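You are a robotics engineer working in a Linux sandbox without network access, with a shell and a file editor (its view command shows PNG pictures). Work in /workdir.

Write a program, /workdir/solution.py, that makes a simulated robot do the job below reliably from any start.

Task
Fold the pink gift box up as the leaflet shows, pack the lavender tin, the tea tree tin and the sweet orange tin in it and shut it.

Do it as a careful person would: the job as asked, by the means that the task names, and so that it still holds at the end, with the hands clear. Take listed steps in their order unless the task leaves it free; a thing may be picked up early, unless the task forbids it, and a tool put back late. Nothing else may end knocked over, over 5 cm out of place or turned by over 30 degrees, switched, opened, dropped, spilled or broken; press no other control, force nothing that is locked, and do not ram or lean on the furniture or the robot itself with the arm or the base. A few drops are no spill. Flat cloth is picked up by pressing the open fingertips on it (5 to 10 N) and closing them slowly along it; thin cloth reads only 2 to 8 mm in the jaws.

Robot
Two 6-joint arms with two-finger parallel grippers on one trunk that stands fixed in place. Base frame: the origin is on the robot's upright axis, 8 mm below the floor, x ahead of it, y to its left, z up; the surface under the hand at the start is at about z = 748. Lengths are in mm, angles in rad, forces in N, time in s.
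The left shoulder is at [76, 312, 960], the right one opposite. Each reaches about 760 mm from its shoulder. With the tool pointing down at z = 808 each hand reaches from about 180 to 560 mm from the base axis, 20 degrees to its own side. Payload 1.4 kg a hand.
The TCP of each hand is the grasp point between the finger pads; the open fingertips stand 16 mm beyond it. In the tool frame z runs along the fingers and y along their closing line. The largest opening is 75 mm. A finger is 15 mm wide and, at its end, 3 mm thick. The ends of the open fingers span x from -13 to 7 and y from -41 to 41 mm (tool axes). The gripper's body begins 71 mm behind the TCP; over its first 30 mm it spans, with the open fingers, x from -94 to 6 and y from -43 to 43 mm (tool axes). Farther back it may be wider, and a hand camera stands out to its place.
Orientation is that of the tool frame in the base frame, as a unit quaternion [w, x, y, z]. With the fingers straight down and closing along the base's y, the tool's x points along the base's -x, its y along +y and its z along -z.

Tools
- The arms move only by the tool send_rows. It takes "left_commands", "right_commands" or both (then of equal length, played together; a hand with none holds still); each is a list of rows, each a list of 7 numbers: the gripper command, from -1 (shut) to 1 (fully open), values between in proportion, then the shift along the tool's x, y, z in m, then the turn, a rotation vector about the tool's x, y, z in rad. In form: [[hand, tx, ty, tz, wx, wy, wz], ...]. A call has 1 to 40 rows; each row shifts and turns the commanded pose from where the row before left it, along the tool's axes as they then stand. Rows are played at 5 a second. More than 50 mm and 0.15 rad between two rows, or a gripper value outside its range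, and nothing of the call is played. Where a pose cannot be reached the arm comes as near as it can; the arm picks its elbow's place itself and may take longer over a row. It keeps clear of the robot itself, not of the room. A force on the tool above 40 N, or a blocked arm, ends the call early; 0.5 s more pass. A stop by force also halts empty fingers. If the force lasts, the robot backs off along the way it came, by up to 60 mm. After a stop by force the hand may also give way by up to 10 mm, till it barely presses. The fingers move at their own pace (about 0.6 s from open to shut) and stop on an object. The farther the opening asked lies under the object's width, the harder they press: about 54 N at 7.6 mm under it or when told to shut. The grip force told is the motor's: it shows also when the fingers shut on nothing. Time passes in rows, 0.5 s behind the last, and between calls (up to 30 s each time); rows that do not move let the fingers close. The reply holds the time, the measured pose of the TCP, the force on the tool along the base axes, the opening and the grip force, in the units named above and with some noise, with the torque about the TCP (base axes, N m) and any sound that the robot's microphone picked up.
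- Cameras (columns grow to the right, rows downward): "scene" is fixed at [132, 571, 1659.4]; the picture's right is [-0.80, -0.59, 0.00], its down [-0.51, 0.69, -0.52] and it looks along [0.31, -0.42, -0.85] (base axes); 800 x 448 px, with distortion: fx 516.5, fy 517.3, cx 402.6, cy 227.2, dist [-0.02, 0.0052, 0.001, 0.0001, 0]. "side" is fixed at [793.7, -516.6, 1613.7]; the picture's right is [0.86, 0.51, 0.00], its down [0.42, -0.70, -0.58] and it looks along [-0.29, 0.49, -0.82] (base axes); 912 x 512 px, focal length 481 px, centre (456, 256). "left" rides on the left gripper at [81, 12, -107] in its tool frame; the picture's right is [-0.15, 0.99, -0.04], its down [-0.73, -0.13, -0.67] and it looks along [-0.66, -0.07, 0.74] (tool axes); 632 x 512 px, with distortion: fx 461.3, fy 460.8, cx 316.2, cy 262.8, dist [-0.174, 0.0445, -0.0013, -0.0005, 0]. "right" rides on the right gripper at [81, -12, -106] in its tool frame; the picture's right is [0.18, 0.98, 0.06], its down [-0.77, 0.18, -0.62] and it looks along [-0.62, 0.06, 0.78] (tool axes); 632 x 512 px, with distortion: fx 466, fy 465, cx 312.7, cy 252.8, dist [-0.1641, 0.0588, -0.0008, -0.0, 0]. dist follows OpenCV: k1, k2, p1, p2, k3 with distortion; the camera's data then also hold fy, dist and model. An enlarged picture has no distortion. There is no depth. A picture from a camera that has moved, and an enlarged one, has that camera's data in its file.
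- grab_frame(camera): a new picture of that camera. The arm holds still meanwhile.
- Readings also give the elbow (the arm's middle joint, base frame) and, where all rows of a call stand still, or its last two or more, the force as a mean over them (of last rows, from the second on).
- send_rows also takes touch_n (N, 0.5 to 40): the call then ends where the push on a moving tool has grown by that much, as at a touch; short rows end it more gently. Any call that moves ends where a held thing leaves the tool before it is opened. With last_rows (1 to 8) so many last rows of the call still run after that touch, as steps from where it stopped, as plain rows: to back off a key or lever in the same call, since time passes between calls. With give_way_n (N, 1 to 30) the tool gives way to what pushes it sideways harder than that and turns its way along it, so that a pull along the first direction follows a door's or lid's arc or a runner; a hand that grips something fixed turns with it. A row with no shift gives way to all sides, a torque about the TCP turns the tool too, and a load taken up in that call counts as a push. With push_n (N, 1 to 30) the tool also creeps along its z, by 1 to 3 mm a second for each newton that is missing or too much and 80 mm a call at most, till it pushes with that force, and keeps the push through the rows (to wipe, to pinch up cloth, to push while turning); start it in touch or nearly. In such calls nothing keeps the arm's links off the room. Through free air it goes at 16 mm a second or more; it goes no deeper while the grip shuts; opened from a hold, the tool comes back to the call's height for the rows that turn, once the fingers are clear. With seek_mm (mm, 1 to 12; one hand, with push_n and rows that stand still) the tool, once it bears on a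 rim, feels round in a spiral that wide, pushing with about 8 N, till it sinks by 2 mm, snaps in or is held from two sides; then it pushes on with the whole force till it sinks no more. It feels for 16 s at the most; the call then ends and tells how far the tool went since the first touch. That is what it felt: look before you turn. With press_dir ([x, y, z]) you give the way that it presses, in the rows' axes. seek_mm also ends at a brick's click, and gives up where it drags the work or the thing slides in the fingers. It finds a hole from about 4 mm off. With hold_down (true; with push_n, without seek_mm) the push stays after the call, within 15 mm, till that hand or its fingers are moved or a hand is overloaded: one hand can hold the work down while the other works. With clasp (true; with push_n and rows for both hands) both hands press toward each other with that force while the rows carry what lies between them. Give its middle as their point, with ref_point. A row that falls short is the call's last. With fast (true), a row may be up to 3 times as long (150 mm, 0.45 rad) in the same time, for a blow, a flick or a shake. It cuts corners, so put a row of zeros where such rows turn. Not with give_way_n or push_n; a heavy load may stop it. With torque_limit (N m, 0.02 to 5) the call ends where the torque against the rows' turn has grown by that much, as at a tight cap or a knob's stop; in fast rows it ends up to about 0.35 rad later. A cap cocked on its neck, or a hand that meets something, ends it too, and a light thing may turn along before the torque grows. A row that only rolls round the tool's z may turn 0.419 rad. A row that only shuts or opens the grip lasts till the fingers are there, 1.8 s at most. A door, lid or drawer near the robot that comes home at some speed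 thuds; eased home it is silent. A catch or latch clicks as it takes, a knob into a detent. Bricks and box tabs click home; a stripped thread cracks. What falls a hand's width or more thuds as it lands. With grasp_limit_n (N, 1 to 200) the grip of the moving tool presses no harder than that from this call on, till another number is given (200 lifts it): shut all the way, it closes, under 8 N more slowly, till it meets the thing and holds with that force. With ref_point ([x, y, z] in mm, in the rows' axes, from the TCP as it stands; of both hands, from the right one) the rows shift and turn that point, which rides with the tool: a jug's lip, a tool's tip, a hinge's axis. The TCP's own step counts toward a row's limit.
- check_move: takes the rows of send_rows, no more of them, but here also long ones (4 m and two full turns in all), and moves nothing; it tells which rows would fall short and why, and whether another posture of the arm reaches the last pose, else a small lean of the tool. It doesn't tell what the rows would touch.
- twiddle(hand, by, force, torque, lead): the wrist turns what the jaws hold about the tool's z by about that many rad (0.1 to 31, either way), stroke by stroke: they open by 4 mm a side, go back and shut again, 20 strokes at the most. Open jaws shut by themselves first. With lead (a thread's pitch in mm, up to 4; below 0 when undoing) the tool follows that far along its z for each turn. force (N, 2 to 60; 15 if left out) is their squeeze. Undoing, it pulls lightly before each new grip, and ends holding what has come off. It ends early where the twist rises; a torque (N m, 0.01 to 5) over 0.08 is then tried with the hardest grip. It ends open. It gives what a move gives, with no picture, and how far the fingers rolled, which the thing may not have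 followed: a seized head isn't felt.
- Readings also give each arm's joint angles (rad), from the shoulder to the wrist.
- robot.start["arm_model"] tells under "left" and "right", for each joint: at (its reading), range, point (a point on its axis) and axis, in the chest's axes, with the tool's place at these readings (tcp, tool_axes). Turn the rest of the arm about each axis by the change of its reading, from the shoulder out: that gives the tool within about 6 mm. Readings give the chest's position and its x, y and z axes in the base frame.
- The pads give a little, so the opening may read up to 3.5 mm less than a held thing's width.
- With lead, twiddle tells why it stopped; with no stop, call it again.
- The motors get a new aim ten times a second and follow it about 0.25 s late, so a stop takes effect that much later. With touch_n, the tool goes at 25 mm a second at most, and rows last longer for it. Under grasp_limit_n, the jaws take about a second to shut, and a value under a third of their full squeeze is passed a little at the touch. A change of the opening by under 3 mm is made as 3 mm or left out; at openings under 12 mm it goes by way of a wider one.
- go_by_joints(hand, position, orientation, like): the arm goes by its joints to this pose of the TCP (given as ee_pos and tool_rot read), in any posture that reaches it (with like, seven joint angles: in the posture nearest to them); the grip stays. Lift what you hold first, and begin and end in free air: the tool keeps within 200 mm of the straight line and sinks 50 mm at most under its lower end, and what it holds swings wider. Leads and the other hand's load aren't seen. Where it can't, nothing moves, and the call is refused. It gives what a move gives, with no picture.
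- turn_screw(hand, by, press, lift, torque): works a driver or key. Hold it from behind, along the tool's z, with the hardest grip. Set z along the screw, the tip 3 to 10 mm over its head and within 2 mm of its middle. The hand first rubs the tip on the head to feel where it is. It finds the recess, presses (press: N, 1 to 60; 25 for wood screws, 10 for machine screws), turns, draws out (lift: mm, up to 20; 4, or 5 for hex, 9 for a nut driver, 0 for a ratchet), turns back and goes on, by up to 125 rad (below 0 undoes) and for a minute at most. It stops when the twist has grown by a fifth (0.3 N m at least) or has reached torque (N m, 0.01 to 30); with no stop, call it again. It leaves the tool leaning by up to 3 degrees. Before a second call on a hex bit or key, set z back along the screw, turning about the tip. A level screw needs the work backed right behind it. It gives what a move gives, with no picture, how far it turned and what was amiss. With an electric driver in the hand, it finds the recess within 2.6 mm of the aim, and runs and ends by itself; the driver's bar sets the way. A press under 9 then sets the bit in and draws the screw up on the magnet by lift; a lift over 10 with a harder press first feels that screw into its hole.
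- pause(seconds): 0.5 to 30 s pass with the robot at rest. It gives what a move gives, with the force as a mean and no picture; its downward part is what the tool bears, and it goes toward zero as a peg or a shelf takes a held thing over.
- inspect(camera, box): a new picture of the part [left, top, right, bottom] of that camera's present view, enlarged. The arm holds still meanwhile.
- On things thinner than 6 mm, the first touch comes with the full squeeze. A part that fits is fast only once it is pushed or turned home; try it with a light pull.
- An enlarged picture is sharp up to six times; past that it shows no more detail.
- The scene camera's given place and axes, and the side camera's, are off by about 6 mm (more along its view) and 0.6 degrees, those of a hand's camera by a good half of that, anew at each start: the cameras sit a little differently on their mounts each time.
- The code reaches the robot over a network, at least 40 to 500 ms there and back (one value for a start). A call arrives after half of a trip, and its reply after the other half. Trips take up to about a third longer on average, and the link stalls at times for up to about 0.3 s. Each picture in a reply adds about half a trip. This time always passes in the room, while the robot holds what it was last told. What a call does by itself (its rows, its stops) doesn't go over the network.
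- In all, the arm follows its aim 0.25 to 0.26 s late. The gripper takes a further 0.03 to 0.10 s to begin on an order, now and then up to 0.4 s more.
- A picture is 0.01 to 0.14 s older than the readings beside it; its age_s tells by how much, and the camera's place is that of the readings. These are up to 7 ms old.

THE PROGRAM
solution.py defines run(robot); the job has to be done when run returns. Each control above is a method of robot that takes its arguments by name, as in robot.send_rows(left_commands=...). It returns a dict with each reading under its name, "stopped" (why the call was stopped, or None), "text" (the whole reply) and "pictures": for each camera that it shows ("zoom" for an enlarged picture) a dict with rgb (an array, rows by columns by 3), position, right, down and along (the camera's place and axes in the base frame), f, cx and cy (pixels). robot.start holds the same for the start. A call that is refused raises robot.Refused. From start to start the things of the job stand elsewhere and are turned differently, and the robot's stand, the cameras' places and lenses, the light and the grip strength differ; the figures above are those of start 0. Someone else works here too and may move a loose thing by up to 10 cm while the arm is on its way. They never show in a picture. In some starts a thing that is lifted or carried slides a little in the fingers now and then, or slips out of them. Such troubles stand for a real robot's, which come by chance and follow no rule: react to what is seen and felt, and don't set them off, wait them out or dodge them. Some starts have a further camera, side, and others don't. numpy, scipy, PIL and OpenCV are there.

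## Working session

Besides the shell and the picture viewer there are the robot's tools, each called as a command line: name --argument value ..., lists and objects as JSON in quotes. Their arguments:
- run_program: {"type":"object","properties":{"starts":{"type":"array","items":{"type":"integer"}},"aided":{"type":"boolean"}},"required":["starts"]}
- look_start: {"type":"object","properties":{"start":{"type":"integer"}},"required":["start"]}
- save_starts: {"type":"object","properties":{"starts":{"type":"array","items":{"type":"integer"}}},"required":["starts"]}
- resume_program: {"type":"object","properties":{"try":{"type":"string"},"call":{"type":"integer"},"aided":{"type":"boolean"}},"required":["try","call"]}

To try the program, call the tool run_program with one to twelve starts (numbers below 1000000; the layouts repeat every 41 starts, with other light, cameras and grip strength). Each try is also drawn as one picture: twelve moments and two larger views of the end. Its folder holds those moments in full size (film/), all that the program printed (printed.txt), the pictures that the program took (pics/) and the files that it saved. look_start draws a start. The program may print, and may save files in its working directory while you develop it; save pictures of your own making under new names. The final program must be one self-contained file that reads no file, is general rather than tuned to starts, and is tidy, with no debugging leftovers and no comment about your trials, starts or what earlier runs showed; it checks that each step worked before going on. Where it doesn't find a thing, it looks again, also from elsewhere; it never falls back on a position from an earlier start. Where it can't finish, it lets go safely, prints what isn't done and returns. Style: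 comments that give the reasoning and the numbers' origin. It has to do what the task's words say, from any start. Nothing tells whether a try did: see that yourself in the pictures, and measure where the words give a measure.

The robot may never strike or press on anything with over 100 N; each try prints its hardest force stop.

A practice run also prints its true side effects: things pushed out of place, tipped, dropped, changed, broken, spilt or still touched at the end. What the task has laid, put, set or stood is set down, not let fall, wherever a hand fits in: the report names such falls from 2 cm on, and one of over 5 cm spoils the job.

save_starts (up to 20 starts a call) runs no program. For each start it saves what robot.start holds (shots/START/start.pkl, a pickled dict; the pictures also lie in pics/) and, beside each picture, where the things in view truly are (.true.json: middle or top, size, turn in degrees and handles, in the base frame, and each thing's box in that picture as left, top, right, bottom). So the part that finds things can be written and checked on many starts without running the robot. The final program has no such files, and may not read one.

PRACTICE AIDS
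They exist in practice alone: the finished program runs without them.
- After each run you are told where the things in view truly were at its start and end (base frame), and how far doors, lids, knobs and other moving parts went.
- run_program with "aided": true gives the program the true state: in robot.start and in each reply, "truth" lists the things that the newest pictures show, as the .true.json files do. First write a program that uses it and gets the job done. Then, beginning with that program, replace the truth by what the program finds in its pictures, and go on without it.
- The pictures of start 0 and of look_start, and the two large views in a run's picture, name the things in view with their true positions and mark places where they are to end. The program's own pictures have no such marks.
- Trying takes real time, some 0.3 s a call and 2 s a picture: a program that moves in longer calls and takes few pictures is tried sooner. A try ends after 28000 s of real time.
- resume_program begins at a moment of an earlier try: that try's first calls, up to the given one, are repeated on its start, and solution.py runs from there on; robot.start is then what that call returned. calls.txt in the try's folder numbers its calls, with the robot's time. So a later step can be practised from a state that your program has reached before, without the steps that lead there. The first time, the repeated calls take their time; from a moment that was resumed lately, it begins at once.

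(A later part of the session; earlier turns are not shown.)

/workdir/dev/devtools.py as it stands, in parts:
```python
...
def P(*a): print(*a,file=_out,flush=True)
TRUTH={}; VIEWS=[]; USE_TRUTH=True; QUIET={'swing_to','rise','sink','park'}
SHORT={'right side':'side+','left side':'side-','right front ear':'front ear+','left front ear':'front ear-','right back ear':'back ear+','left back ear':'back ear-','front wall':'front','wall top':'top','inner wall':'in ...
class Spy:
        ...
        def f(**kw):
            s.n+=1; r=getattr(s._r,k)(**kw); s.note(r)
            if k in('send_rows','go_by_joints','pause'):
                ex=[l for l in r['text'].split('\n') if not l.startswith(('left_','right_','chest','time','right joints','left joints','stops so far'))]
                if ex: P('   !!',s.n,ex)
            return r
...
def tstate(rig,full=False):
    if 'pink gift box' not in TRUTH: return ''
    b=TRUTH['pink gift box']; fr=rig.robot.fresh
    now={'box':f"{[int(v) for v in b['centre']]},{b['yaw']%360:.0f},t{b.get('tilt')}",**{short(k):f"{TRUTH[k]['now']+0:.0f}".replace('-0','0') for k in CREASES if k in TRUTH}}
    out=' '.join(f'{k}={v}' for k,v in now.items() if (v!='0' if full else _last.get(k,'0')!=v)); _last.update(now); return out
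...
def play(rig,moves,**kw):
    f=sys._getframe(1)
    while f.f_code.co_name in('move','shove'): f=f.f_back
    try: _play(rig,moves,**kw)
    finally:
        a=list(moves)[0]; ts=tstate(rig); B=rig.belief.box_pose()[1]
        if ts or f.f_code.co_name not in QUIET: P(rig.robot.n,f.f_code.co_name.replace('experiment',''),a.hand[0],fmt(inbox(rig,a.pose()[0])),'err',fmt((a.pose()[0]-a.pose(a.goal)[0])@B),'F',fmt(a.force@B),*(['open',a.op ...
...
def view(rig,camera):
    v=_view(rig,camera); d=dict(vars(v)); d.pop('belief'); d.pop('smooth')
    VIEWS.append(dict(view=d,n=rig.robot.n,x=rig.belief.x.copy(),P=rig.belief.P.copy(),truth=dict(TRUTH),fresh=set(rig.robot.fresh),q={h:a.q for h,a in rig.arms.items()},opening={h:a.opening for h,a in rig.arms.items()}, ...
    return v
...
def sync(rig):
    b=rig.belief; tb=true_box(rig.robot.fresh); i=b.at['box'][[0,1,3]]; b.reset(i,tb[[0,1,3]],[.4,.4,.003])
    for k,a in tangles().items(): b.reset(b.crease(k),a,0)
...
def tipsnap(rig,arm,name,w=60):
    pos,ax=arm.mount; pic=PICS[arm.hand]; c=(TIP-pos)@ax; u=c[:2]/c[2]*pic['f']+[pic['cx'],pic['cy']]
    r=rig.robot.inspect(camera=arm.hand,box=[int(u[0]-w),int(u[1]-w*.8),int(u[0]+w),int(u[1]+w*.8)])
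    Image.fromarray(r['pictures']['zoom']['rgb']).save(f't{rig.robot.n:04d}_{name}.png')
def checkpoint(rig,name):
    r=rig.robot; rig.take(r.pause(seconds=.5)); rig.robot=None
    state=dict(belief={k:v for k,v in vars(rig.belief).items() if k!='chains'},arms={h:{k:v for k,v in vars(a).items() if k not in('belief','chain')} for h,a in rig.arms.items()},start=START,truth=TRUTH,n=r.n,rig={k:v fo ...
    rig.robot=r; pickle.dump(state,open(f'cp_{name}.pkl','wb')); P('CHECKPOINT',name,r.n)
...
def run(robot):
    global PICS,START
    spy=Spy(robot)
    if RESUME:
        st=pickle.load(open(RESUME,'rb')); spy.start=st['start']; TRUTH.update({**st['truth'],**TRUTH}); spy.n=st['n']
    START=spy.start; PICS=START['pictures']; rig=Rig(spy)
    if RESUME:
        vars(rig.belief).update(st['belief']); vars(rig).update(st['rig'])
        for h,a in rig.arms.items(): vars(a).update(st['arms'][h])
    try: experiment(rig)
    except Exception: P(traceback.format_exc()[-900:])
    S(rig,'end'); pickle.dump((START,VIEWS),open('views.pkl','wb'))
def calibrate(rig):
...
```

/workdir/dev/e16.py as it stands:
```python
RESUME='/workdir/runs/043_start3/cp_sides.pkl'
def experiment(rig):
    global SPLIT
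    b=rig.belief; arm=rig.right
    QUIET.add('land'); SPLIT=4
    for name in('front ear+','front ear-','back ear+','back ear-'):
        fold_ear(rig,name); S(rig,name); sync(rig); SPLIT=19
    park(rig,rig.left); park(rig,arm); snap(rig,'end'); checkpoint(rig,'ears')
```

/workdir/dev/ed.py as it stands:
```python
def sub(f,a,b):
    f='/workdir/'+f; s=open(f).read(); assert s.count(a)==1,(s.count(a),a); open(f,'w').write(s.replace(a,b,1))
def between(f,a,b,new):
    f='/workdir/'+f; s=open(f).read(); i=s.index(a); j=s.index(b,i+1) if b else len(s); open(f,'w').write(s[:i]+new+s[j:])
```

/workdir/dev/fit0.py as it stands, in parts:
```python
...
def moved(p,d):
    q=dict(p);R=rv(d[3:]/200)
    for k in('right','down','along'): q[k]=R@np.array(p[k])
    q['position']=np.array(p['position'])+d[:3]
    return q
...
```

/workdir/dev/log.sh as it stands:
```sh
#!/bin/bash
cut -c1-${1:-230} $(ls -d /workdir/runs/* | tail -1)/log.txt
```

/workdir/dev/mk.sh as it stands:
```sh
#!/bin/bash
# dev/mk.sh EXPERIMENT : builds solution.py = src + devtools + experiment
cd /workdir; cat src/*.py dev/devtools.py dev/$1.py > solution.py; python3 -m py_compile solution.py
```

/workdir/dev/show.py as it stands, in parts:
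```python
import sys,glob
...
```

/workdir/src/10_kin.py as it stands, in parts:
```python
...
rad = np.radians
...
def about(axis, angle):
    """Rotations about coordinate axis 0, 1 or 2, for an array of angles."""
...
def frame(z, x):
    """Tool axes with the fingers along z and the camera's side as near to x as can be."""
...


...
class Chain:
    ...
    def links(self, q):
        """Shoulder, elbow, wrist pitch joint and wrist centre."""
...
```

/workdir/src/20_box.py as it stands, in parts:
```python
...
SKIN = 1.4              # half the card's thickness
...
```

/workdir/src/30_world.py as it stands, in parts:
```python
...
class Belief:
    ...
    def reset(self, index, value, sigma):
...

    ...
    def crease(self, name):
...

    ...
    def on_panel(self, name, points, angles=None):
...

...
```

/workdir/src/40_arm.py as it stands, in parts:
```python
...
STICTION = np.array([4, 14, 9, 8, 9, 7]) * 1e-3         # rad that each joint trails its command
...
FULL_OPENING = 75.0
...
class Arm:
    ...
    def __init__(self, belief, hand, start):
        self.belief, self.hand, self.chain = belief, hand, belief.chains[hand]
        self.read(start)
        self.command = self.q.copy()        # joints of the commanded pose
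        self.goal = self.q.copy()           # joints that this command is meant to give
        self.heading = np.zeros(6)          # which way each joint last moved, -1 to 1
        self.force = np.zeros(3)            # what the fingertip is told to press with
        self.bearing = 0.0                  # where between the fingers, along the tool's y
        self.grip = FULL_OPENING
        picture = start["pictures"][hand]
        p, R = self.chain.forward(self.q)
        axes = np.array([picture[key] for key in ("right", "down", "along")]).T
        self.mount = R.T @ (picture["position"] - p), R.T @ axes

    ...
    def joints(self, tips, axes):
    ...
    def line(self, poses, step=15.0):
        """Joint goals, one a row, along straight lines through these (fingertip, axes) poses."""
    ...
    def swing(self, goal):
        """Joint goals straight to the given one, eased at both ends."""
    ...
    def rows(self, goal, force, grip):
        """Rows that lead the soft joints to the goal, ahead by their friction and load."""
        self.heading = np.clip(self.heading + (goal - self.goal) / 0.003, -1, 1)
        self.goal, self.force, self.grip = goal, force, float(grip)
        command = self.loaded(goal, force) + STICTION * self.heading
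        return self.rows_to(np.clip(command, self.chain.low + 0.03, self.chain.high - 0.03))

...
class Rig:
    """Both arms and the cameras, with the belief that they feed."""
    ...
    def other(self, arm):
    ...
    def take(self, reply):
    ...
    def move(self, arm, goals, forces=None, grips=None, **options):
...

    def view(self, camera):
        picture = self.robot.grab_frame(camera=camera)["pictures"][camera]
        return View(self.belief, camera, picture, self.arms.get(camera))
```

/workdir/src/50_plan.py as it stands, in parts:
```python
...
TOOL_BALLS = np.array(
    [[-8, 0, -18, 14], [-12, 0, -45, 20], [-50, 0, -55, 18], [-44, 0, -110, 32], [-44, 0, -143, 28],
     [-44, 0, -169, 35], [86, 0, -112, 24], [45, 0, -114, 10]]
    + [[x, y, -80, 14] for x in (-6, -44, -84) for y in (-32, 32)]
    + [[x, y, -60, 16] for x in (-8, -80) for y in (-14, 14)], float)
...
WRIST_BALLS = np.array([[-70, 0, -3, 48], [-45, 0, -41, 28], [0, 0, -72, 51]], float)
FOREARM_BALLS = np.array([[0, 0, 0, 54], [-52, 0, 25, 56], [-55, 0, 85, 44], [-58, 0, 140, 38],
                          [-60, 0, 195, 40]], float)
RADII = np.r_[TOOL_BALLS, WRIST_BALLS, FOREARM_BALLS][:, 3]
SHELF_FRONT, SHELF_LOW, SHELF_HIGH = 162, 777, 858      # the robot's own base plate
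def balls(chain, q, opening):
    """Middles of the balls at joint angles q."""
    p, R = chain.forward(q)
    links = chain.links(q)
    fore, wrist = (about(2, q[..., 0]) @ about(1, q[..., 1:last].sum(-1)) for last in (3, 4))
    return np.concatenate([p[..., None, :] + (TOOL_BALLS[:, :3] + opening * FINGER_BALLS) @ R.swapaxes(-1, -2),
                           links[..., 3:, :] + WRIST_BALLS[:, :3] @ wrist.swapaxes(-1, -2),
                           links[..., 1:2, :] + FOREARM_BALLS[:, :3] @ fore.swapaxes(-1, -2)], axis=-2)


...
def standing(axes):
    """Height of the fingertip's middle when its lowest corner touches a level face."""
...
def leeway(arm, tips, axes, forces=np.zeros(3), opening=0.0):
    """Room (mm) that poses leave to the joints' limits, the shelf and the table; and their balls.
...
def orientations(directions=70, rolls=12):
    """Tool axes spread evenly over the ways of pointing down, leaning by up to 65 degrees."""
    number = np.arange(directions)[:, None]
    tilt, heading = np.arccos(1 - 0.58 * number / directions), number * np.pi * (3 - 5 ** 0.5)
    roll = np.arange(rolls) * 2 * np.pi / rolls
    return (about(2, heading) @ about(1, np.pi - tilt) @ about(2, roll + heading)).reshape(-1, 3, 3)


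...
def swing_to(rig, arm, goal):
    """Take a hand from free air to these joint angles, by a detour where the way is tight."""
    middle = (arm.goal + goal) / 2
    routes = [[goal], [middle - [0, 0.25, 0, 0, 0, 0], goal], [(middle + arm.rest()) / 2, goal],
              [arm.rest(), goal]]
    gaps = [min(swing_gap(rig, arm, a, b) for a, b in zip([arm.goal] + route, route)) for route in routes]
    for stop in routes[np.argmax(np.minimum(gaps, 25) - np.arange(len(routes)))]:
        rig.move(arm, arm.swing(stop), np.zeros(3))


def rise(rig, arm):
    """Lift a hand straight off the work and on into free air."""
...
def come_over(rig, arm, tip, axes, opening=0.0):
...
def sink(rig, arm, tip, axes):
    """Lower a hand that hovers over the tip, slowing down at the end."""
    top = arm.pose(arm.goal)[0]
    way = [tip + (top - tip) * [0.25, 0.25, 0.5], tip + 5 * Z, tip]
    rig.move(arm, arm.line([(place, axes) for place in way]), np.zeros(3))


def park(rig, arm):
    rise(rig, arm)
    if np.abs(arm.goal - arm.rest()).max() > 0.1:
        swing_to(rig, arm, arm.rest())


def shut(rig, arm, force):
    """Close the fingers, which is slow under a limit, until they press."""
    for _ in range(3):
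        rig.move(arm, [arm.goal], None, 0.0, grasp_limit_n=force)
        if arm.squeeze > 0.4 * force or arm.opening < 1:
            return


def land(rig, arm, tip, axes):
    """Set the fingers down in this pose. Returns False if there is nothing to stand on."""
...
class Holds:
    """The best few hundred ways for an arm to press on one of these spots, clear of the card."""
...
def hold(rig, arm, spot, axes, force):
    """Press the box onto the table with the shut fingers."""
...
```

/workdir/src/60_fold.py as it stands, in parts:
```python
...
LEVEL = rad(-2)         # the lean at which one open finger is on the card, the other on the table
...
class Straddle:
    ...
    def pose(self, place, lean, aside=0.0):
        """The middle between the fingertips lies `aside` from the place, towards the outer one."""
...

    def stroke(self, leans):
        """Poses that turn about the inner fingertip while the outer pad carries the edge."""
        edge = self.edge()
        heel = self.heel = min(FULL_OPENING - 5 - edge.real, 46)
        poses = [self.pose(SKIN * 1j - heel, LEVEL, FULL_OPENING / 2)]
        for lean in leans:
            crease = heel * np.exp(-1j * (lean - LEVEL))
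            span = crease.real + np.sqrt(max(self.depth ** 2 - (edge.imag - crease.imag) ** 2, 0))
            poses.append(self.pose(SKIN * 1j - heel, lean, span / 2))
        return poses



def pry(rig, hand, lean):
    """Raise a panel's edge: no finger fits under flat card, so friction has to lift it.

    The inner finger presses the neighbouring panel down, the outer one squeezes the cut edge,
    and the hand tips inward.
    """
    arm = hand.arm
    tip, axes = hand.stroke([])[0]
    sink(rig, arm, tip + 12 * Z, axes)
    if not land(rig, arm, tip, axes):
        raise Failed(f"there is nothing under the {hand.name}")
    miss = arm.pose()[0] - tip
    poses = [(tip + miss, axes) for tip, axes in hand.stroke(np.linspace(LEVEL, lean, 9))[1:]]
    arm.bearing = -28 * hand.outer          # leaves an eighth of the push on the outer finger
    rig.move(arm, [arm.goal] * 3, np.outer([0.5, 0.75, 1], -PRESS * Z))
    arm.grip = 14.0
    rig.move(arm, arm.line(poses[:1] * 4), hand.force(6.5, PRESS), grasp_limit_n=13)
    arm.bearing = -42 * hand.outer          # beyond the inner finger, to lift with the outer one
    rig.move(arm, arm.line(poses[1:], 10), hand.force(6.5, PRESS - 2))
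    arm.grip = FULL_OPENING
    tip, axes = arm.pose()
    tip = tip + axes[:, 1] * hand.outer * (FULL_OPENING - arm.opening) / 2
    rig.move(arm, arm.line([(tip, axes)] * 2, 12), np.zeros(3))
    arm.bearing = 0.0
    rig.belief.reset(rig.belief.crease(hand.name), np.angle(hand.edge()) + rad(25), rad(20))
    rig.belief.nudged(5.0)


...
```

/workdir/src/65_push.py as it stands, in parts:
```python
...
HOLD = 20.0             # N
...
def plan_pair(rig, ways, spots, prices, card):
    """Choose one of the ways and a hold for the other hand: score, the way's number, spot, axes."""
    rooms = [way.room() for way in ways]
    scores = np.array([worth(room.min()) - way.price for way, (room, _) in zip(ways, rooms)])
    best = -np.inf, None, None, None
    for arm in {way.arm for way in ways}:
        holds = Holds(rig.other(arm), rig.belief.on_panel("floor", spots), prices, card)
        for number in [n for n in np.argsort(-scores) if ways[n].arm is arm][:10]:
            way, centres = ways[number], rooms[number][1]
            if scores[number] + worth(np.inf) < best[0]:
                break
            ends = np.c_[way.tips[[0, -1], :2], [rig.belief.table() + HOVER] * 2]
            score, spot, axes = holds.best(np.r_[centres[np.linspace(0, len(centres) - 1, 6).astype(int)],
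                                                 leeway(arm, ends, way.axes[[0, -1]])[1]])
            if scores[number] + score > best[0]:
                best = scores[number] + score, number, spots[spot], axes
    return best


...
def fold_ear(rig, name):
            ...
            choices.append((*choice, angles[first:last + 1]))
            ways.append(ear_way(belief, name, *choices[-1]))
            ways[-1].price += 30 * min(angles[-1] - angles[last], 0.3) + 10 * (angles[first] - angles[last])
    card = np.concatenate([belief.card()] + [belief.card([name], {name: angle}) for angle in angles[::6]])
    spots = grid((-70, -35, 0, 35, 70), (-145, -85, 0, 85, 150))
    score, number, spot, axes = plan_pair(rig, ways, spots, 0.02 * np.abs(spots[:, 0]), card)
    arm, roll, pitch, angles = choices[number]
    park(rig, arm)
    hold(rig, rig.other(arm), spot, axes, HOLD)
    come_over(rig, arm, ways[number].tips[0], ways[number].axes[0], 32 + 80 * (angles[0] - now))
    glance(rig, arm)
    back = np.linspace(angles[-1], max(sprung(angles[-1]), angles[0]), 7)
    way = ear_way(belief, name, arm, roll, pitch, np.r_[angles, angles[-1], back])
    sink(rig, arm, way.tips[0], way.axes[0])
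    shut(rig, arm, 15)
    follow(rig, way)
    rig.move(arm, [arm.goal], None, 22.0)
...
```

View /workdir/pics/w.png

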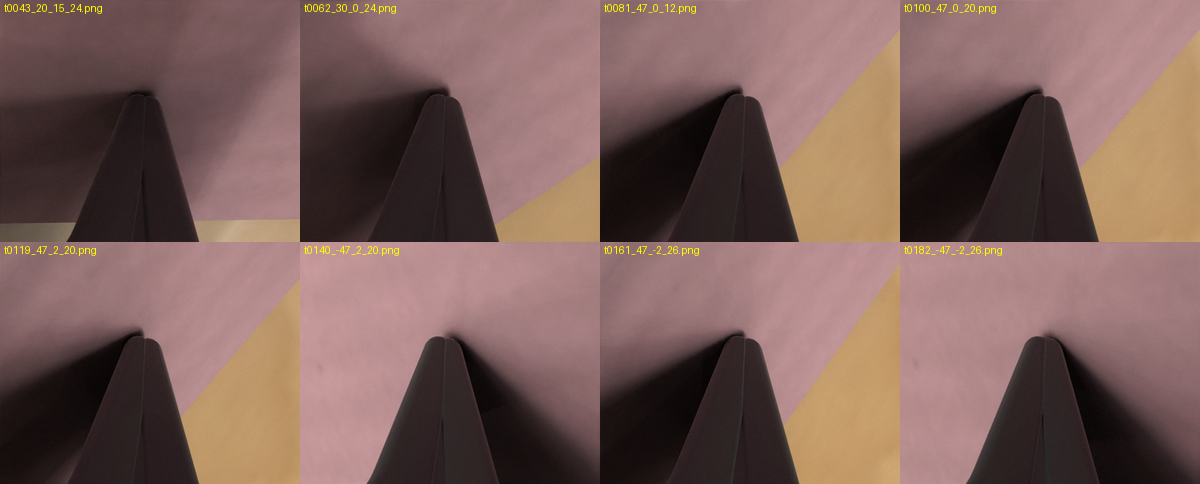

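```bash
cd /workdir && cat > dev/e17.py <<'E'
RESUME='/workdir/runs/033_start3/cp_cal.pkl'
def experiment(rig):
    b=rig.belief; arm=rig.right
    Rig.play=_play
    for spot,lean,pitch,force,wait in(((0,0),-47,-2,26,10),((30,-85),-40,-2,24,3),((30,-145),-35,-2,26,10),((30,-145),-41,-2,26,10),((30,-145),-47,-2,26,1),((30,-145),-47,-2,26,10),((0,-145),-47,-2,26,25),((0,-145),-55,-2,14,10),((30,-145),-25,-35,26,10),((30,-145),-25,35,26,10)):
        sync(rig); at=b.on_panel('floor',[*spot,SKIN])
        H=about(2,rad(np.arange(0,360,10))); A=H@about(0,-rad(lean))@about(1,rad(pitch))@frame(-Z,X); U=H@frame(-Z,X)
        k=np.minimum(leeway(arm,at,A,-force*Z)[0],leeway(arm,at,U,-10*Z)[0]).argmax(); axes=A[k]
        tip=at+standing(axes)*Z
        come_over(rig,arm,tip,axes,0); sink(rig,arm,tip+12*Z,axes); land(rig,arm,tip,axes)
        rig.move(arm,[arm.goal]*3,np.outer([.5,.75,1],-force*Z))
        rig.take(rig.robot.pause(seconds=wait))
        rig.move(arm,[arm.goal]*3,np.outer([.6,.25,0],arm.force))
        rig.move(arm,arm.line([(tip+12*Z,axes)],4)); rig.view('right')
        P(spot,lean,pitch,force,wait,tstate(rig,True))
        if TRUTH['inner']['centre'][2]>753:
            rig.move(arm,arm.line([(tip,axes)],4),-5*Z); rig.move(arm,arm.line([(at,U[k])]),-10*Z)
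            rig.move(arm,[arm.goal]*3,np.outer([.6,.25,0],arm.force)); rig.move(arm,arm.line([(at+12*Z,U[k])],4))
            rig.view('right'); P(' righted',tstate(rig,True))
            if TRUTH['inner']['centre'][2]>753: tipsnap(rig,arm,'stuck',50); checkpoint(rig,'stuck'); break
E
dev/mk.sh e17
```

```text
(no output)
```

resume_program --try "033_start3" --call 31 --aided true

```text
start 3: the program ran to its end; ended at 321 s after 214 calls; force stops 0; side effects: none; picture: runs/051_start3/film.png
truly, at the start (base frame, mm): pink gift box middle [377.0, -166.0, 751.0], turned 171.0 degrees; lavender tin middle [368.0, 188.0, 763.0], turned 4.0 degrees; pink gift box inside top [376.0, -168.0, 752.0], turned 171.0 degrees; tea tree tin middle [371.0, 263.0, 763.0], turned -170.0 degrees; sweet orange tin middle [359.0, 119.0, 763.0], turned 153.0 degrees; tin tray middle [370.0, 193.0, 755.0], turned -16.0 degrees; pink gift box right side middle [258.0, -147.0, 751.0], turned to 0.0 degrees (shut 90.0, open 0.0); pink gift box right front ear middle [272.0, -61.0, 751.0], turned to -0.0 degrees (shut 90.0, open 0.0); pink gift box front wall middle [390.0, -81.0, 751.0], turned to -0.0 degrees (shut 90.0, open 0.0); pink gift box wall top middle [395.0, -54.0, 751.0], turned to -0.0 degrees (shut 90.0, open 0.0); pink gift box inner wall middle [399.0, -28.0, 751.0], turned to -0.0 degrees (shut 90.0, open 0.0); pink gift box right back ear middle [244.0, -231.0, 751.0], turned to 0.0 degrees (shut 90.0, open 0.0); pink gift box back wall middle [363.0, -251.0, 751.0], turned to -0.0 degrees (shut 90.0, open 0.0); pink gift box left side middle [496.0, -185.0, 751.0], turned to 0.0 degrees (shut 90.0, open 0.0); pink gift box left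 front ear middle [510.0, -99.0, 751.0], turned to -0.0 degrees (shut 90.0, open 0.0); pink gift box right lid wing middle [241.0, -315.0, 751.0], turned to 0.0 degrees (shut 90.0, open 0.0)
truly, at the end (base frame, mm): pink gift box middle [357.0, -160.0, 751.0], turned 170.0 degrees; lavender tin middle [369.0, 191.0, 763.0], turned 4.0 degrees; pink gift box inside top [357.0, -161.0, 753.0], turned 170.0 degrees; tea tree tin middle [372.0, 266.0, 763.0], turned -170.0 degrees; sweet orange tin middle [362.0, 125.0, 763.0], turned 152.0 degrees; pink gift box inner wall middle [382.0, -22.0, 751.0], turned to 0.1 degrees (shut 90.0, open 0.0); pink gift box wall top middle [378.0, -48.0, 751.0], turned to -0.1 degrees (shut 90.0, open 0.0); pink gift box front wall middle [373.0, -75.0, 751.0], turned to -0.0 degrees (shut 90.0, open 0.0); pink gift box right front ear middle [254.0, -52.0, 751.0], turned to 0.3 degrees (shut 90.0, open 0.0); pink gift box right side middle [239.0, -138.0, 751.0], turned to 0.6 degrees (shut 90.0, open 0.0); pink gift box left front ear middle [492.0, -95.0, 752.0], turned to 1.2 degrees (shut 90.0, open 0.0); tin tray middle [371.0, 196.0, 755.0], turned -16.0 degrees; pink gift box left side middle [476.0, -181.0, 751.0], turned to 0.1 degrees (shut 90.0, open 0.0); pink gift box back wall middle [342.0, -244.0, 751.0], turned to 0.0 degrees (shut 90.0, open 0.0); pink gift box right back ear middle [224.0, -222.0, 752.0], turned to 0.7 degrees (shut 90.0, open 0.0); pink gift box left back ear middle [461.0, -265.0, 751.0], turned to 0.7 degrees (shut 90.0, open 0.0)
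truly, parts that move: pink gift box right side turns from 90 (shut) to 0 (open) degrees: 0 at the start, 0 to 0.7 on the way, 0.6 at the end; pink gift box right front ear turns from 90 (shut) to 0 (open) degrees: -0 at the start, -0 to 0.4 on the way, 0.3 at the end; pink gift box front wall turns from 90 (shut) to 0 (open) degrees: -0 at the start, -0.1 to 0.4 on the way, -0 at the end; pink gift box wall top turns from 90 (shut) to 0 (open) degrees: -0 at the start, -1.3 to 0.2 on the way, -0.1 at the end; pink gift box inner wall turns from 90 (shut) to 0 (open) degrees: -0 at the start, -1.5 to 1.2 on the way, 0.1 at the end; pink gift box right back ear turns from 90 (shut) to 0 (open) degrees: 0 at the start, 0 to 0.7 on the way, 0.7 at the end; pink gift box back wall turns from 90 (shut) to 0 (open) degrees: -0 at the start, -0.2 to 0.1 on the way, 0 at the end; pink gift box left side turns from 90 (shut) to 0 (open) degrees: 0 at the start, 0 to 0.1 on the way, 0.1 at the end
```

```bash
cd /workdir && dev/log.sh 170
```

```text
(0, 0) -47 -2 26 10 box=[374, -169, 761],171,t2
 righted box=[375, -165, 751],171,t0
(30, -85) -40 -2 24 3 box=[375, -165, 751],171,t0
(30, -145) -35 -2 26 10 box=[375, -165, 751],171,t0
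(30, -145) -41 -2 26 10 box=[375, -166, 751],171,t0
(30, -145) -47 -2 26 1 box=[371, -168, 758],171,t2 top=-1 inner=-1
 righted box=[369, -163, 751],170,t0 s+=1 be+=1
(30, -145) -47 -2 26 10 box=[364, -167, 757],170,t1 top=-1 inner=-1 s+=1 be+=1
 righted box=[362, -163, 751],170,t0 s+=1 be+=1
(0, -145) -47 -2 26 25 box=[360, -163, 759],170,t2 top=-1 inner=-2 s+=1 be+=1
 righted box=[357, -159, 751],170,t0 s+=1 fe-=1 be+=1 be-=1
(0, -145) -55 -2 14 10 box=[357, -159, 751],170,t0 s+=1 fe-=1 be+=1 be-=1
(30, -145) -25 -35 26 10 box=[357, -159, 751],170,t0 s+=1 fe-=1 be+=1 be-=1
(30, -145) -25 35 26 10 box=[357, -160, 751],170,t0 s+=1 fe-=1 be+=1 be-=1
245 321s == end box=[357, -160, 751],170,t0 s+=1 fe-=1 be+=1 be-=1
```

```bash
cd /workdir
python3 - <<'E'
import sys; sys.path.insert(0,'dev')
from ed import *
between('src/60_fold.py',"    arm.grip = FULL_OPENING\n    tip, axes = arm.pose()","    rig.belief.reset(rig.belief.crease(hand.name), np.angle",'''    # Open and come upright about the inner fingertip, which would drag the card if it moved.
    openings = np.r_[np.linspace(arm.opening, FULL_OPENING, 5)[1:], [FULL_OPENING] * 5]
    leans = np.r_[[lean] * 3, np.linspace(lean, rad(8), 6)]
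    miss = arm.pose()[0] - hand.heeled(lean, arm.opening)[0]
    tips, axes = zip(*map(hand.heeled, leans, openings))
    arm.bearing = -33 * hand.outer
    rig.move(arm, arm.joints(tips + miss, axes)[0], np.outer([15] + [10] * 6 + [5, 0], -Z), openings)
    arm.bearing = 0.0
''')
sub('src/60_fold.py',"    def stroke(self, leans):",'''    def heeled(self, lean, opening):
        """The pose with the inner fingertip on its spot."""
        return self.pose(SKIN * 1j - self.heel, lean, opening / 2)

    def stroke(self, leans):''')
sub('src/60_fold.py',"[self.pose(SKIN * 1j - heel, LEVEL, FULL_OPENING / 2)]","[self.heeled(LEVEL, FULL_OPENING)]")
sub('src/60_fold.py',"self.pose(SKIN * 1j - heel, lean, span / 2)","self.heeled(lean, span)")
sub('src/50_plan.py',"""    return (about(2, heading) @ about(1, np.pi - tilt) @ about(2, roll + heading)).reshape(-1, 3, 3)""","""    axes = (about(2, heading) @ about(1, np.pi - tilt) @ about(2, roll + heading)).reshape(-1, 3, 3)
    return axes[np.abs(axes[:, 2, 1]) < 0.6]    # a finger pressed down far on its back digs into card""")
sub('src/65_push.py',"hold(rig, rig.other(arm), spot, axes, HOLD)","hold(rig, rig.other(arm), spot, axes, 12)")
sub('dev/devtools.py',"        a=list(moves)[0];","        MOVES.extend((f.f_code.co_name,a.hand,a.goal,a.q,a.heading,a.force,a.command) for a in moves)\n        a=list(moves)[0];")
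sub('dev/devtools.py',"VIEWS=[];","VIEWS=[]; MOVES=[];")
sub('dev/devtools.py',"open('views.pkl','wb'))","open('views.pkl','wb')); pickle.dump(MOVES,open('moves.pkl','wb'))")
sub('dev/e16.py',"SPLIT=4","SPLIT=19")
E
dev/mk.sh e16
```

```text
(no output)
```

resume_program --try "043_start3" --call 190 --aided true

```text
start 3: the program ran to its end; ended at 297 s after 67 calls; force stops 0; side effects: none; picture: runs/052_start3/film.png
truly, at the start (base frame, mm): pink gift box middle [377.0, -166.0, 751.0], turned 171.0 degrees; lavender tin middle [368.0, 188.0, 763.0], turned 4.0 degrees; pink gift box inside top [376.0, -168.0, 752.0], turned 171.0 degrees; tea tree tin middle [371.0, 263.0, 763.0], turned -170.0 degrees; sweet orange tin middle [359.0, 119.0, 763.0], turned 153.0 degrees; tin tray middle [370.0, 193.0, 755.0], turned -16.0 degrees; pink gift box right side middle [258.0, -147.0, 751.0], turned to 0.0 degrees (shut 90.0, open 0.0); pink gift box right front ear middle [272.0, -61.0, 751.0], turned to -0.0 degrees (shut 90.0, open 0.0); pink gift box front wall middle [390.0, -81.0, 751.0], turned to -0.0 degrees (shut 90.0, open 0.0); pink gift box wall top middle [395.0, -54.0, 751.0], turned to -0.0 degrees (shut 90.0, open 0.0); pink gift box inner wall middle [399.0, -28.0, 751.0], turned to -0.0 degrees (shut 90.0, open 0.0); pink gift box right back ear middle [244.0, -231.0, 751.0], turned to 0.0 degrees (shut 90.0, open 0.0); pink gift box back wall middle [363.0, -251.0, 751.0], turned to -0.0 degrees (shut 90.0, open 0.0); pink gift box left side middle [496.0, -185.0, 751.0], turned to 0.0 degrees (shut 90.0, open 0.0); pink gift box left front ear middle [510.0, -99.0, 751.0], turned to -0.0 degrees (shut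 90.0, open 0.0); pink gift box right lid wing middle [241.0, -315.0, 751.0], turned to 0.0 degrees (shut 90.0, open 0.0)
truly, at the end (base frame, mm): pink gift box middle [371.0, -166.0, 751.0], turned 172.0 degrees; lavender tin middle [368.0, 188.0, 763.0], turned 4.0 degrees; pink gift box inside top [371.0, -168.0, 753.0], turned 172.0 degrees; tea tree tin middle [371.0, 263.0, 763.0], turned -170.0 degrees; sweet orange tin middle [359.0, 119.0, 763.0], turned 153.0 degrees; pink gift box lid middle [348.0, -331.0, 751.0], turned to 0.0 degrees (shut 90.0, open 0.0); pink gift box back wall middle [359.0, -251.0, 751.0], turned to -0.0 degrees (shut 90.0, open 0.0); pink gift box left front ear middle [450.0, -116.0, 779.0], turned to 86.2 degrees (shut 90.0, open 0.0); pink gift box lid flap middle [338.0, -406.0, 751.0], turned to 0.0 degrees (shut 90.0, open 0.0); pink gift box right lid wing middle [239.0, -319.0, 751.0], turned to 0.0 degrees (shut 90.0, open 0.0); pink gift box right back ear middle [256.0, -236.0, 774.0], turned to -11.4 degrees (shut 90.0, open 0.0); pink gift box left lid wing middle [457.0, -349.0, 751.0], turned to 0.0 degrees (shut 90.0, open 0.0); pink gift box left back ear middle [462.0, -264.0, 774.0], turned to -7.8 degrees (shut 90.0, open 0.0); pink gift box left side middle [470.0, -180.0, 775.0], turned to 81.1 degrees (shut 90.0, open 0.0); pink gift box front wall middle [382.0, -81.0, 751.0], turned to 0.0 degrees (shut 90.0, open 0.0); pink gift box wall top middle [386.0, -54.0, 751.0], turned to 0.6 degrees (shut 90.0, open 0.0)
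truly, parts that move: pink gift box right side turns from 90 (shut) to 0 (open) degrees: 0 at the start, 0 to 87.6 on the way, 83.1 at the end; pink gift box right front ear turns from 90 (shut) to 0 (open) degrees: -0 at the start, -11.4 to 158.4 on the way, 83.2 at the end; pink gift box front wall turns from 90 (shut) to 0 (open) degrees: -0 at the start, -3.5 to 0.4 on the way, 0 at the end; pink gift box wall top turns from 90 (shut) to 0 (open) degrees: -0 at the start, -0 to 1 on the way, 0.6 at the end; pink gift box inner wall turns from 90 (shut) to 0 (open) degrees: -0 at the start, -0 to 1.9 on the way, 0.5 at the end; pink gift box right back ear turns from 90 (shut) to 0 (open) degrees: 0 at the start, -11.4 to 0 on the way, -11.4 at the end; pink gift box back wall turns from 90 (shut) to 0 (open) degrees: -0 at the start, -0.5 to 0.2 on the way, -0 at the end; pink gift box left side turns from 90 (shut) to 0 (open) degrees: 0 at the start, 0 to 86.3 on the way, 81.1 at the end
```

```bash
cd /workdir && dev/log.sh 170 | grep -v "glance\|,-24 \|let_go\|hold l"
```

```text
PLAN 50 right #8 room 22 price -22 z -0.1,0.2,-1.0 x 0.4,-0.9,-0.2 hold -70,-145,1.4 z -0.0,0.5,-0.9 0.3s
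192 swing_to r 21,231,229 err -1.2,-1.0,-0.9 F 0.0,0.0,0.0 box=[369, -164, 751],171,t0 s+=82 s-=81 fe+=-11 fe-=-8 be+=-11 be-=-8
210 shut r 107,-102,25 err -0.0,1.3,-5.0 F 0.0,0.0,0.0 open 2.7 17.5 s+=87
214 follow r 80,-17,30 err -0.5,-1.3,-2.2 F 0.0,0.0,0.0 open 2.7 17.9 box=[371, -165, 753],172,t1 front=-4 top=1 inner=2 fe+=158
216 follow r 53,-63,30 err 0.9,0.4,-3.8 F 0.0,0.0,0.0 open 2.7 17.1 box=[371, -166, 753],172,t0 front=-2 inner=1 s+=88 fe+=84
218 fold_ear r 52,-64,30 err -0.7,-0.5,-3.2 F 0.0,0.0,0.0 open 21.7 0.1 box=[371, -166, 752],172,t0 s+=83 fe+=83
224 rise l -71,-143,110 err 0.6,1.3,-3.2 F 0.0,0.0,0.0 front=-1
224 254s == front ear+ box=[371, -166, 752],172,t0 front=-1 top=1 inner=1 s+=83 s-=81 fe+=83 fe-=-8 be+=-11 be-=-8
PLAN 62 right #3 room 39 price -27 z 0.1,0.0,-1.0 x 0.2,1.0,0.0 hold 0.0,150,1.4 z -0.2,0.5,-0.8 0.2s
233 land l -1.5,147,4.0 err -1.5,-2.8,-0.3 F 0.0,0.0,-2.5 box=[371, -166, 751],172,t0
244 shut r -90,-102,27 err -0.8,1.0,-4.5 F 0.0,0.0,0.0 open 2.7 11.1 s-=86 fe-=11
248 follow r -83,-17,27 err 5.8,-3.3,-4.4 F 0.0,0.0,0.0 open 4.2 19.2 front=0 s-=85 fe-=158
250 follow r -53,-60,30 err -0.8,-0.5,-3.4 F 0.0,0.0,0.0 open 2.7 11.5 box=[371, -166, 752],172,t0 s-=86 fe-=89
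252 fold_ear r -53,-60,30 err -1.0,-0.6,-3.5 F 0.0,0.0,0.0 open 21.7 0.2 box=[371, -166, 751],172,t0 inner=0 s-=81 fe-=86
)
    ~~~~~~^^^^^^^^^^^^^^^^^^^^^
    rise(rig, arm)
    ~~~~^^^^^^^^^^
  File "solution.py", line 853, in rise
    rig.move(arm, arm.line([(halfway, axes), (top, axes)]), np.zeros(3))
    ~~~~~~~~^^^^^^^^^^^^^^^^^^^^^^^^^^^^^^^^^^^^^^^^^^^^^^^^^^^^^^^^^^^^
  File "solution.py", line 721, in move
    self.play({arm: arm.steps(goals, forces, grips)}, **options)
    ~~~~~~~~~^^^^^^^^^^^^^^^^^^^^^^^^^^^^^^^^^^^^^^^^^^^^^^^^^^^
  File "solution.py", line 1198, in play
    try: _play(rig,moves,**kw)
         ~~~~~^^^^^^^^^^^^^^^^
  File "solution.py", line 701, in play
    raise Failed(verdict)
<run_path>.Failed: left hand would fall short: row 6, 7, 8 (row 6: the arm would meet the other arm; short by 14.0 mm and 0.0 rad; no clear posture reaches the last pose 

257 296s == end box=[371, -166, 751],172,t0 top=1 s+=83 s-=81 fe+=83 fe-=86 be+=-11 be-=-8
```

```bash
cd /workdir && cat > /tmp/t.py <<'E'
import pickle,numpy as np,glob
np.set_printoptions(precision=0,suppress=True,linewidth=200)
M=pickle.load(open(sorted(glob.glob('/workdir/runs/*'))[-1]+'/moves.pkl','rb'))
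for n,h,g,q,hd,f,c in M:
    if np.abs(f).max()==0 and n in('swing_to','sink','rise'): print(n[:5].ljust(5),h[0],np.degrees(q[1:4]),hd*10,'lag',(c-q)*1000)
E
python3 /tmp/t.py
```

```text
swing r [ -0. 100.  71.] [-10. -10.  10.  -1.  10.  10.] lag [-12. -14.   5.   6.  -0.   7.]
swing l [59. 42. 65.] [-10.  10. -10. -10.  10. -10.] lag [ -4.  35. -40.  16.   9.   1.]
sink  l [63. 57. 46.] [ -7.  10.  10. -10.   3.   1.] lag [-3. 23. -4. -1.  0.  4.]
swing r [ 15. 110.  45.] [ 10.  10.  10. -10. -10. -10.] lag [ 4.  4.  9. -3. -6. -9.]
sink  r [ 24. 119.  26.] [ 10.  10.  10. -10.  -9.  -5.] lag [ 4.  4.  7.  0. -6. -5.]
rise  r [ 15. 111.  44.] [  4. -10. -10.  10. -10. -10.] lag [  3. -22.  -8.  14.  -1.  -3.]
rise  l [60. 42. 64.] [  2.  -5. -10.  10.   4.  10.] lag [  0. -13. -15.  16.  -5.   9.]
swing r [ -0. 101.  71.] [-10. -10. -10.  10. -10. -10.] lag [ -8.  -9. -17.  15.  -9. -10.]
swing l [65. 35. 41.] [-10.  10. -10. -10. -10.  10.] lag [-4. 14. -4. -3. -4.  7.]
sink  l [77. 34. 32.] [-10.  10.   9. -10. -10.   8.] lag [-1. 23. -1. -7. -1.  6.]
swing r [47. 61. 75.] [ 10.  10. -10.  10. -10.  10.] lag [ 7.  9. -2. -0. -6. 10.]
sink  r [53. 70. 60.] [ 10.  10.  10. -10.  -7.  10.] lag [ 7.  7. 21. -9. -3. 11.]
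rise  r [47. 62. 74.] [  4. -10. -10.  10.  -6.   6.] lag [  4. -24.  -2.   3.   5.   5.]
rise  l [78. 34. 29.] [-10.  10.  10. -10. -10.   7.] lag [ 3. 22. 21. -6.  8.  2.]
```

```bash
cd /workdir && python3 - <<'E'
import sys; sys.path.insert(0,'dev')
from ed import *
sub('src/40_arm.py',"        self.force = np.zeros(3)            #","        self.droop = np.zeros(6)            # what each joint has been found to fall short by\n        self.force = np.zeros(3)            #")
sub('src/40_arm.py',"+ STICTION * self.heading\n","+ STICTION * self.heading + self.droop\n")
sub('src/40_arm.py',"    def view(self",'''    def travel(self, arm, goals):
        """A move that ends in free air, where any miss tells how the joints droop."""
        self.move(arm, goals, np.zeros(3))
        arm.droop = arm.droop + 0.3 * np.clip(arm.goal - arm.q, -0.008, 0.008)

    def view(self''')
sub('src/50_plan.py',"rig.move(arm, arm.swing(stop), np.zeros(3))","rig.travel(arm, arm.swing(stop))")
sub('src/50_plan.py',"rig.move(arm, arm.line([(halfway, axes), (top, axes)]), np.zeros(3))","rig.travel(arm, arm.line([(halfway, axes), (top, axes)]))")
sub('src/50_plan.py',"rig.move(arm, arm.line([(place, axes) for place in way]), np.zeros(3))","rig.travel(arm, arm.line([(place, axes) for place in way]))")
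sub('src/50_plan.py',"RADII = np.r_[TOOL_BALLS, WRIST_BALLS, FOREARM_BALLS][:, 3]","RADII = np.r_[np.r_[TOOL_BALLS, WRIST_BALLS, FOREARM_BALLS][:, 3], 50]       # the last: upper arm")
sub('src/50_plan.py',"FOREARM_BALLS[:, :3] @ fore.swapaxes(-1, -2)]","FOREARM_BALLS[:, :3] @ fore.swapaxes(-1, -2),\n                           0.3 * links[..., :1, :] + 0.7 * links[..., 1:2, :]]")
sub('src/65_push.py',"    rise(rig, arm)\n    let_go","    park(rig, arm)\n    let_go")
sub('src/65_push.py',"        holds = Holds(rig.other(arm), rig.belief.on_panel(\"floor\", spots), prices, card)","""        places = rig.belief.on_panel("floor", spots)
        across = 0.03 * places[:, 1] * np.sign(arm.chain.base[1])       # arms had better not cross
        holds = Holds(rig.other(arm), places, prices + across - across.min(), card)""")
E
dev/mk.sh e16
```

```text
(no output)
```

resume_program --try "043_start3" --call 190 --aided true

```text
start 3: the program ran to its end; ended at 386 s after 150 calls; force stops 0; side effects: none; picture: runs/053_start3/film.png
truly, at the start (base frame, mm): pink gift box middle [377.0, -166.0, 751.0], turned 171.0 degrees; lavender tin middle [368.0, 188.0, 763.0], turned 4.0 degrees; pink gift box inside top [376.0, -168.0, 752.0], turned 171.0 degrees; tea tree tin middle [371.0, 263.0, 763.0], turned -170.0 degrees; sweet orange tin middle [359.0, 119.0, 763.0], turned 153.0 degrees; tin tray middle [370.0, 193.0, 755.0], turned -16.0 degrees; pink gift box right side middle [258.0, -147.0, 751.0], turned to 0.0 degrees (shut 90.0, open 0.0); pink gift box right front ear middle [272.0, -61.0, 751.0], turned to -0.0 degrees (shut 90.0, open 0.0); pink gift box front wall middle [390.0, -81.0, 751.0], turned to -0.0 degrees (shut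 90.0, open 0.0); pink gift box wall top middle [395.0, -54.0, 751.0], turned to -0.0 degrees (shut 90.0, open 0.0); pink gift box inner wall middle [399.0, -28.0, 751.0], turned to -0.0 degrees (shut 90.0, open 0.0); pink gift box right back ear middle [244.0, -231.0, 751.0], turned to 0.0 degrees (shut 90.0, open 0.0); pink gift box back wall middle [363.0, -251.0, 751.0], turned to -0.0 degrees (shut 90.0, open 0.0); pink gift box left side middle [496.0, -185.0, 751.0], turned to 0.0 degrees (shut 90.0, open 0.0); pink gift box left front ear middle [510.0, -99.0, 751.0], turned to -0.0 degrees (shut 90.0, open 0.0); pink gift box right lid wing middle [241.0, -315.0, 751.0], turned to 0.0 degrees (shut 90.0, open 0.0)
truly, at the end (base frame, mm): pink gift box middle [373.0, -164.0, 751.0], turned 173.0 degrees; lavender tin middle [368.0, 188.0, 763.0], turned 4.0 degrees; pink gift box inside top [373.0, -165.0, 753.0], turned 173.0 degrees; tea tree tin middle [371.0, 263.0, 763.0], turned -170.0 degrees; sweet orange tin middle [359.0, 119.0, 763.0], turned 153.0 degrees; pink gift box lid flap middle [344.0, -404.0, 751.0], turned to 0.0 degrees (shut 90.0, open 0.0); pink gift box lid middle [353.0, -329.0, 751.0], turned to 0.3 degrees (shut 90.0, open 0.0); pink gift box right lid wing middle [244.0, -318.0, 751.0], turned to 0.1 degrees (shut 90.0, open 0.0); pink gift box right back ear middle [294.0, -213.0, 778.0], turned to 87.6 degrees (shut 90.0, open 0.0); pink gift box back wall middle [363.0, -249.0, 751.0], turned to -0.2 degrees (shut 90.0, open 0.0); pink gift box left lid wing middle [461.0, -345.0, 751.0], turned to 0.0 degrees (shut 90.0, open 0.0); pink gift box left back ear middle [439.0, -232.0, 779.0], turned to 86.4 degrees (shut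 90.0, open 0.0); tin tray middle [370.0, 193.0, 755.0], turned -16.0 degrees; pink gift box right side middle [275.0, -151.0, 775.0], turned to 83.4 degrees (shut 90.0, open 0.0); pink gift box left side middle [473.0, -176.0, 775.0], turned to 81.4 degrees (shut 90.0, open 0.0); pink gift box right front ear middle [311.0, -93.0, 778.0], turned to 82.8 degrees (shut 90.0, open 0.0)
truly, parts that move: pink gift box right side turns from 90 (shut) to 0 (open) degrees: 0 at the start, 0 to 87.7 on the way, 83.4 at the end; pink gift box right front ear turns from 90 (shut) to 0 (open) degrees: -0 at the start, -11.4 to 157.5 on the way, 82.8 at the end; pink gift box front wall turns from 90 (shut) to 0 (open) degrees: -0 at the start, -3 to 0.5 on the way, -0.3 at the end; pink gift box wall top turns from 90 (shut) to 0 (open) degrees: -0 at the start, -0 to 0.8 on the way, 0.2 at the end; pink gift box inner wall turns from 90 (shut) to 0 (open) degrees: -0 at the start, -0 to 1.7 on the way, 0.1 at the end; pink gift box right back ear turns from 90 (shut) to 0 (open) degrees: 0 at the start, -11.8 to 166.8 on the way, 87.6 at the end; pink gift box back wall turns from 90 (shut) to 0 (open) degrees: -0 at the start, -0.6 to 0.7 on the way, -0.2 at the end; pink gift box left side turns from 90 (shut) to 0 (open) degrees: 0 at the start, 0 to 87.2 on the way, 81.4 at the end
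```

```bash
cd /workdir && dev/log.sh 170 | grep -v "glance\|,-24 \|let_go\|hold \|fold_ear r\|rise \|land "
```

```text
192 travel r 21,231,229 err -1.2,-1.0,-0.9 F 0.0,0.0,0.0 box=[369, -164, 751],171,t0 s+=82 s-=81 fe+=-11 fe-=-8 be+=-11 be-=-8
194 travel l -60,-153,115 err -2.7,-0.4,1.0 F 0.0,0.0,0.0 
197 travel l -70,-147,19 err -0.1,-1.9,1.2 F 0.0,0.0,0.0 
205 travel r 107,-102,110 err -0.5,0.8,-3.5 F 0.0,0.0,0.0 open 33.4 0.0 
208 travel r 106,-102,28 err -1.0,1.0,-2.5 F 0.0,0.0,0.0 open 33.4 0.0 
210 shut r 107,-102,28 err -0.4,0.8,-2.9 F 0.0,0.0,0.0 open 15.6 0.0 
212 shut r 107,-103,28 err -0.0,0.6,-2.8 F 0.0,0.0,0.0 open 2.7 50.1 box=[369, -164, 752],171,t1 back=-1 s+=87
216 follow r 80,-18,30 err -0.7,-2.4,-1.7 F 0.0,0.0,0.0 open 2.7 17.2 box=[369, -165, 752],172,t1 front=-2 inner=1 back=1 s+=88 fe+=158
218 follow r 54,-64,31 err 1.2,-0.5,-2.7 F 0.0,0.0,0.0 open 2.7 17.3 box=[369, -165, 751],172,t0 front=-1 inner=0 back=0 fe+=84
222 travel r 53,-65,113 err 1.0,-1.3,-0.3 F 0.0,0.0,0.0 open 21.7 0.0 
224 travel r 24,231,228 err -0.0,-1.8,-1.3 F 0.0,0.0,0.0 open 21.7 0.0 
228 travel l -53,-155,109 err 3.3,1.4,-5.0 F 0.0,0.0,0.0 
228 256s == front ear+ box=[369, -165, 751],172,t0 front=-1 s+=83 s-=81 fe+=83 fe-=-8 be+=-11 be-=-8
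230 travel l 68,-147,114 err -1.7,-2.1,0.4 F 0.0,0.0,0.0 
233 travel l 69,-147,15 err -0.5,-1.6,-1.7 F 0.0,0.0,0.0 
241 travel r -90,-100,114 err -1.3,3.0,-0.0 F 0.0,0.0,0.0 open 59.7 0.1 
244 travel r -92,-103,31 err -3.5,0.3,0.0 F 0.0,0.0,0.0 open 59.7 0.0 
246 shut r -90,-103,28 err -1.1,0.6,-3.4 F 0.0,0.0,0.0 open 2.7 11.2 box=[369, -165, 752],172,t0 inner=1 s-=86 fe-=11
250 follow r -86,-20,29 err 2.1,-6.7,-2.7 F 0.0,0.0,0.0 open 3.8 15.9 box=[375, -163, 752],173,t0 s-=87 fe-=159
252 follow r -55,-63,32 err -3.1,-4.0,-1.5 F 0.0,0.0,0.0 open 2.7 11.2 box=[373, -163, 752],173,t1 front=-2 s-=86 fe-=88
256 travel r -50,-59,113 err 2.0,-0.5,-1.0 F 0.0,0.0,0.0 open 21.7 0.0 
258 travel r 24,233,230 err -1.6,-0.6,0.5 F 0.0,0.0,0.0 open 21.7 0.1 
262 travel l 68,-145,113 err -1.7,-0.2,-0.6 F 0.0,0.0,0.0 box=[373, -163, 751],173,t0 front=-1
262 297s == front ear- box=[373, -163, 751],173,t0 front=-1 inner=1 s+=83 s-=81 fe+=83 fe-=87 be+=-11 be-=-8
264 travel l 2.2,-144,114 err 2.2,1.4,-0.1 F 0.0,0.0,0.0 
267 travel l -0.2,-144,18 err -0.2,1.0,2.3 F 0.0,0.0,0.0 
275 travel r 105,104,114 err -2.6,0.6,0.0 F 0.0,0.0,0.0 open 31.5 0.1 
278 travel r 107,103,27 err 0.3,0.1,-3.2 F 0.0,0.0,0.0 open 31.5 0.0 
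280 shut r 108,104,27 err 1.1,0.8,-3.5 F 0.0,0.0,0.0 open 22.8 0.0 
282 shut r 108,104,27 err 1.1,0.9,-3.6 F 0.0,0.0,0.0 open 5.3 0.0 
284 shut r 108,104,27 err 0.6,0.8,-3.5 F 0.0,0.0,0.0 open 2.7 16.6 box=[373, -163, 752],173,t1 front=-2 inner=1 back=1 s+=86 be+=-12
288 follow r 88,15,30 err -0.7,1.3,-1.5 F 0.0,0.0,0.0 open 2.7 16.7 box=[373, -163, 753],173,t1 front=-3 top=1 inner=2 back=0 s+=87 be+=167
290 follow r 52,58,33 err -0.0,-0.8,-0.8 F 0.0,0.0,0.0 open 2.7 16.6 box=[373, -163, 753],173,t0 front=-1 inner=1 be+=90
294 travel r 53,59,114 err 1.2,0.0,0.7 F 0.0,0.0,0.0 open 21.7 0.2 
296 travel r 36,231,230 err 1.5,-2.7,0.5 F 0.0,0.0,0.0 open 21.7 0.1 
300 travel l 1.6,-143,112 err 1.7,0.6,-1.3 F 0.0,0.0,0.0 
300 340s == back ear+ box=[373, -164, 752],173,t0 front=-1 s+=83 s-=81 fe+=83 fe-=87 be+=88 be-=-8
302 travel l -0.8,-147,113 err -0.8,-1.5,-1.0 F 0.0,0.0,0.0 
305 travel l -0.7,-147,15 err -0.7,-1.6,0.8 F 0.0,0.0,0.0 
313 travel r -105,104,114 err -1.3,0.5,-0.1 F 0.0,0.0,0.0 open 31.5 0.1 
316 travel r -105,104,32 err -1.1,0.2,1.6 F 0.0,0.0,0.0 open 31.5 0.0 
318 shut r -102,104,28 err 2.0,0.5,-2.3 F 0.0,0.0,0.0 open 13.7 0.1 be-=-7
320 shut r -104,104,28 err 0.3,-0.0,-2.2 F 0.0,0.0,0.0 open 2.3 37.4 box=[373, -163, 751],173,t0 s-=87 be-=-8
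324 follow r -84,15,30 err 4.2,1.7,-1.6 F 0.0,0.0,0.0 open 3.0 18.9 box=[373, -163, 752],173,t1 front=-2 top=1 inner=1 back=1 s-=86 be-=161
326 follow r -51,59,33 err 0.9,-0.1,-0.8 F 0.0,0.0,0.0 open 2.7 13.5 box=[373, -163, 751],173,t0 front=0 top=0 inner=0 back=0 be-=89
330 travel r -51,60,113 err 0.9,0.6,-0.8 F 0.0,0.0,0.0 open 21.7 0.1 
332 travel r 38,233,230 err 1.4,0.4,0.1 F 0.0,0.0,0.0 open 21.7 0.0 
336 travel l -2.4,-147,112 err -1.3,0.1,-1.8 F 0.0,0.0,0.0 
336 380s == back ear- box=[373, -164, 751],173,t0 s+=83 s-=81 fe+=83 fe-=87 be+=88 be-=86
338 travel l 137,-542,231 err 0.1,-0.1,1.5 F 0.0,0.0,0.0 
CHECKPOINT ears 340
340 386s == end box=[373, -164, 751],173,t0 s+=83 s-=81 fe+=83 fe-=87 be+=88 be-=86
```

```bash
cd /workdir
sed -i "s/in('move','shove')/in('move','shove','travel')/; s/QUIET={'swing_to','rise','sink','park'}/QUIET={'swing_to','rise','sink','park','land','hold','let_go','shut'}/" dev/devtools.py; sed -i 's/    for _ in range(3):\n        rig.move(arm, \[arm.goal\], None, 0.0/XX/' src/50_plan.py; python3 - <<'E'
import sys; sys.path.insert(0,'dev')
from ed import *
sub('src/50_plan.py',"    for _ in range(3):\n        rig.move(arm, [arm.goal], None, 0.0","    for _ in range(6):\n        rig.move(arm, [arm.goal], None, 0.0")
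E
python3 dev/show.py 's0*' 1 800
```

```text
(no output)
```

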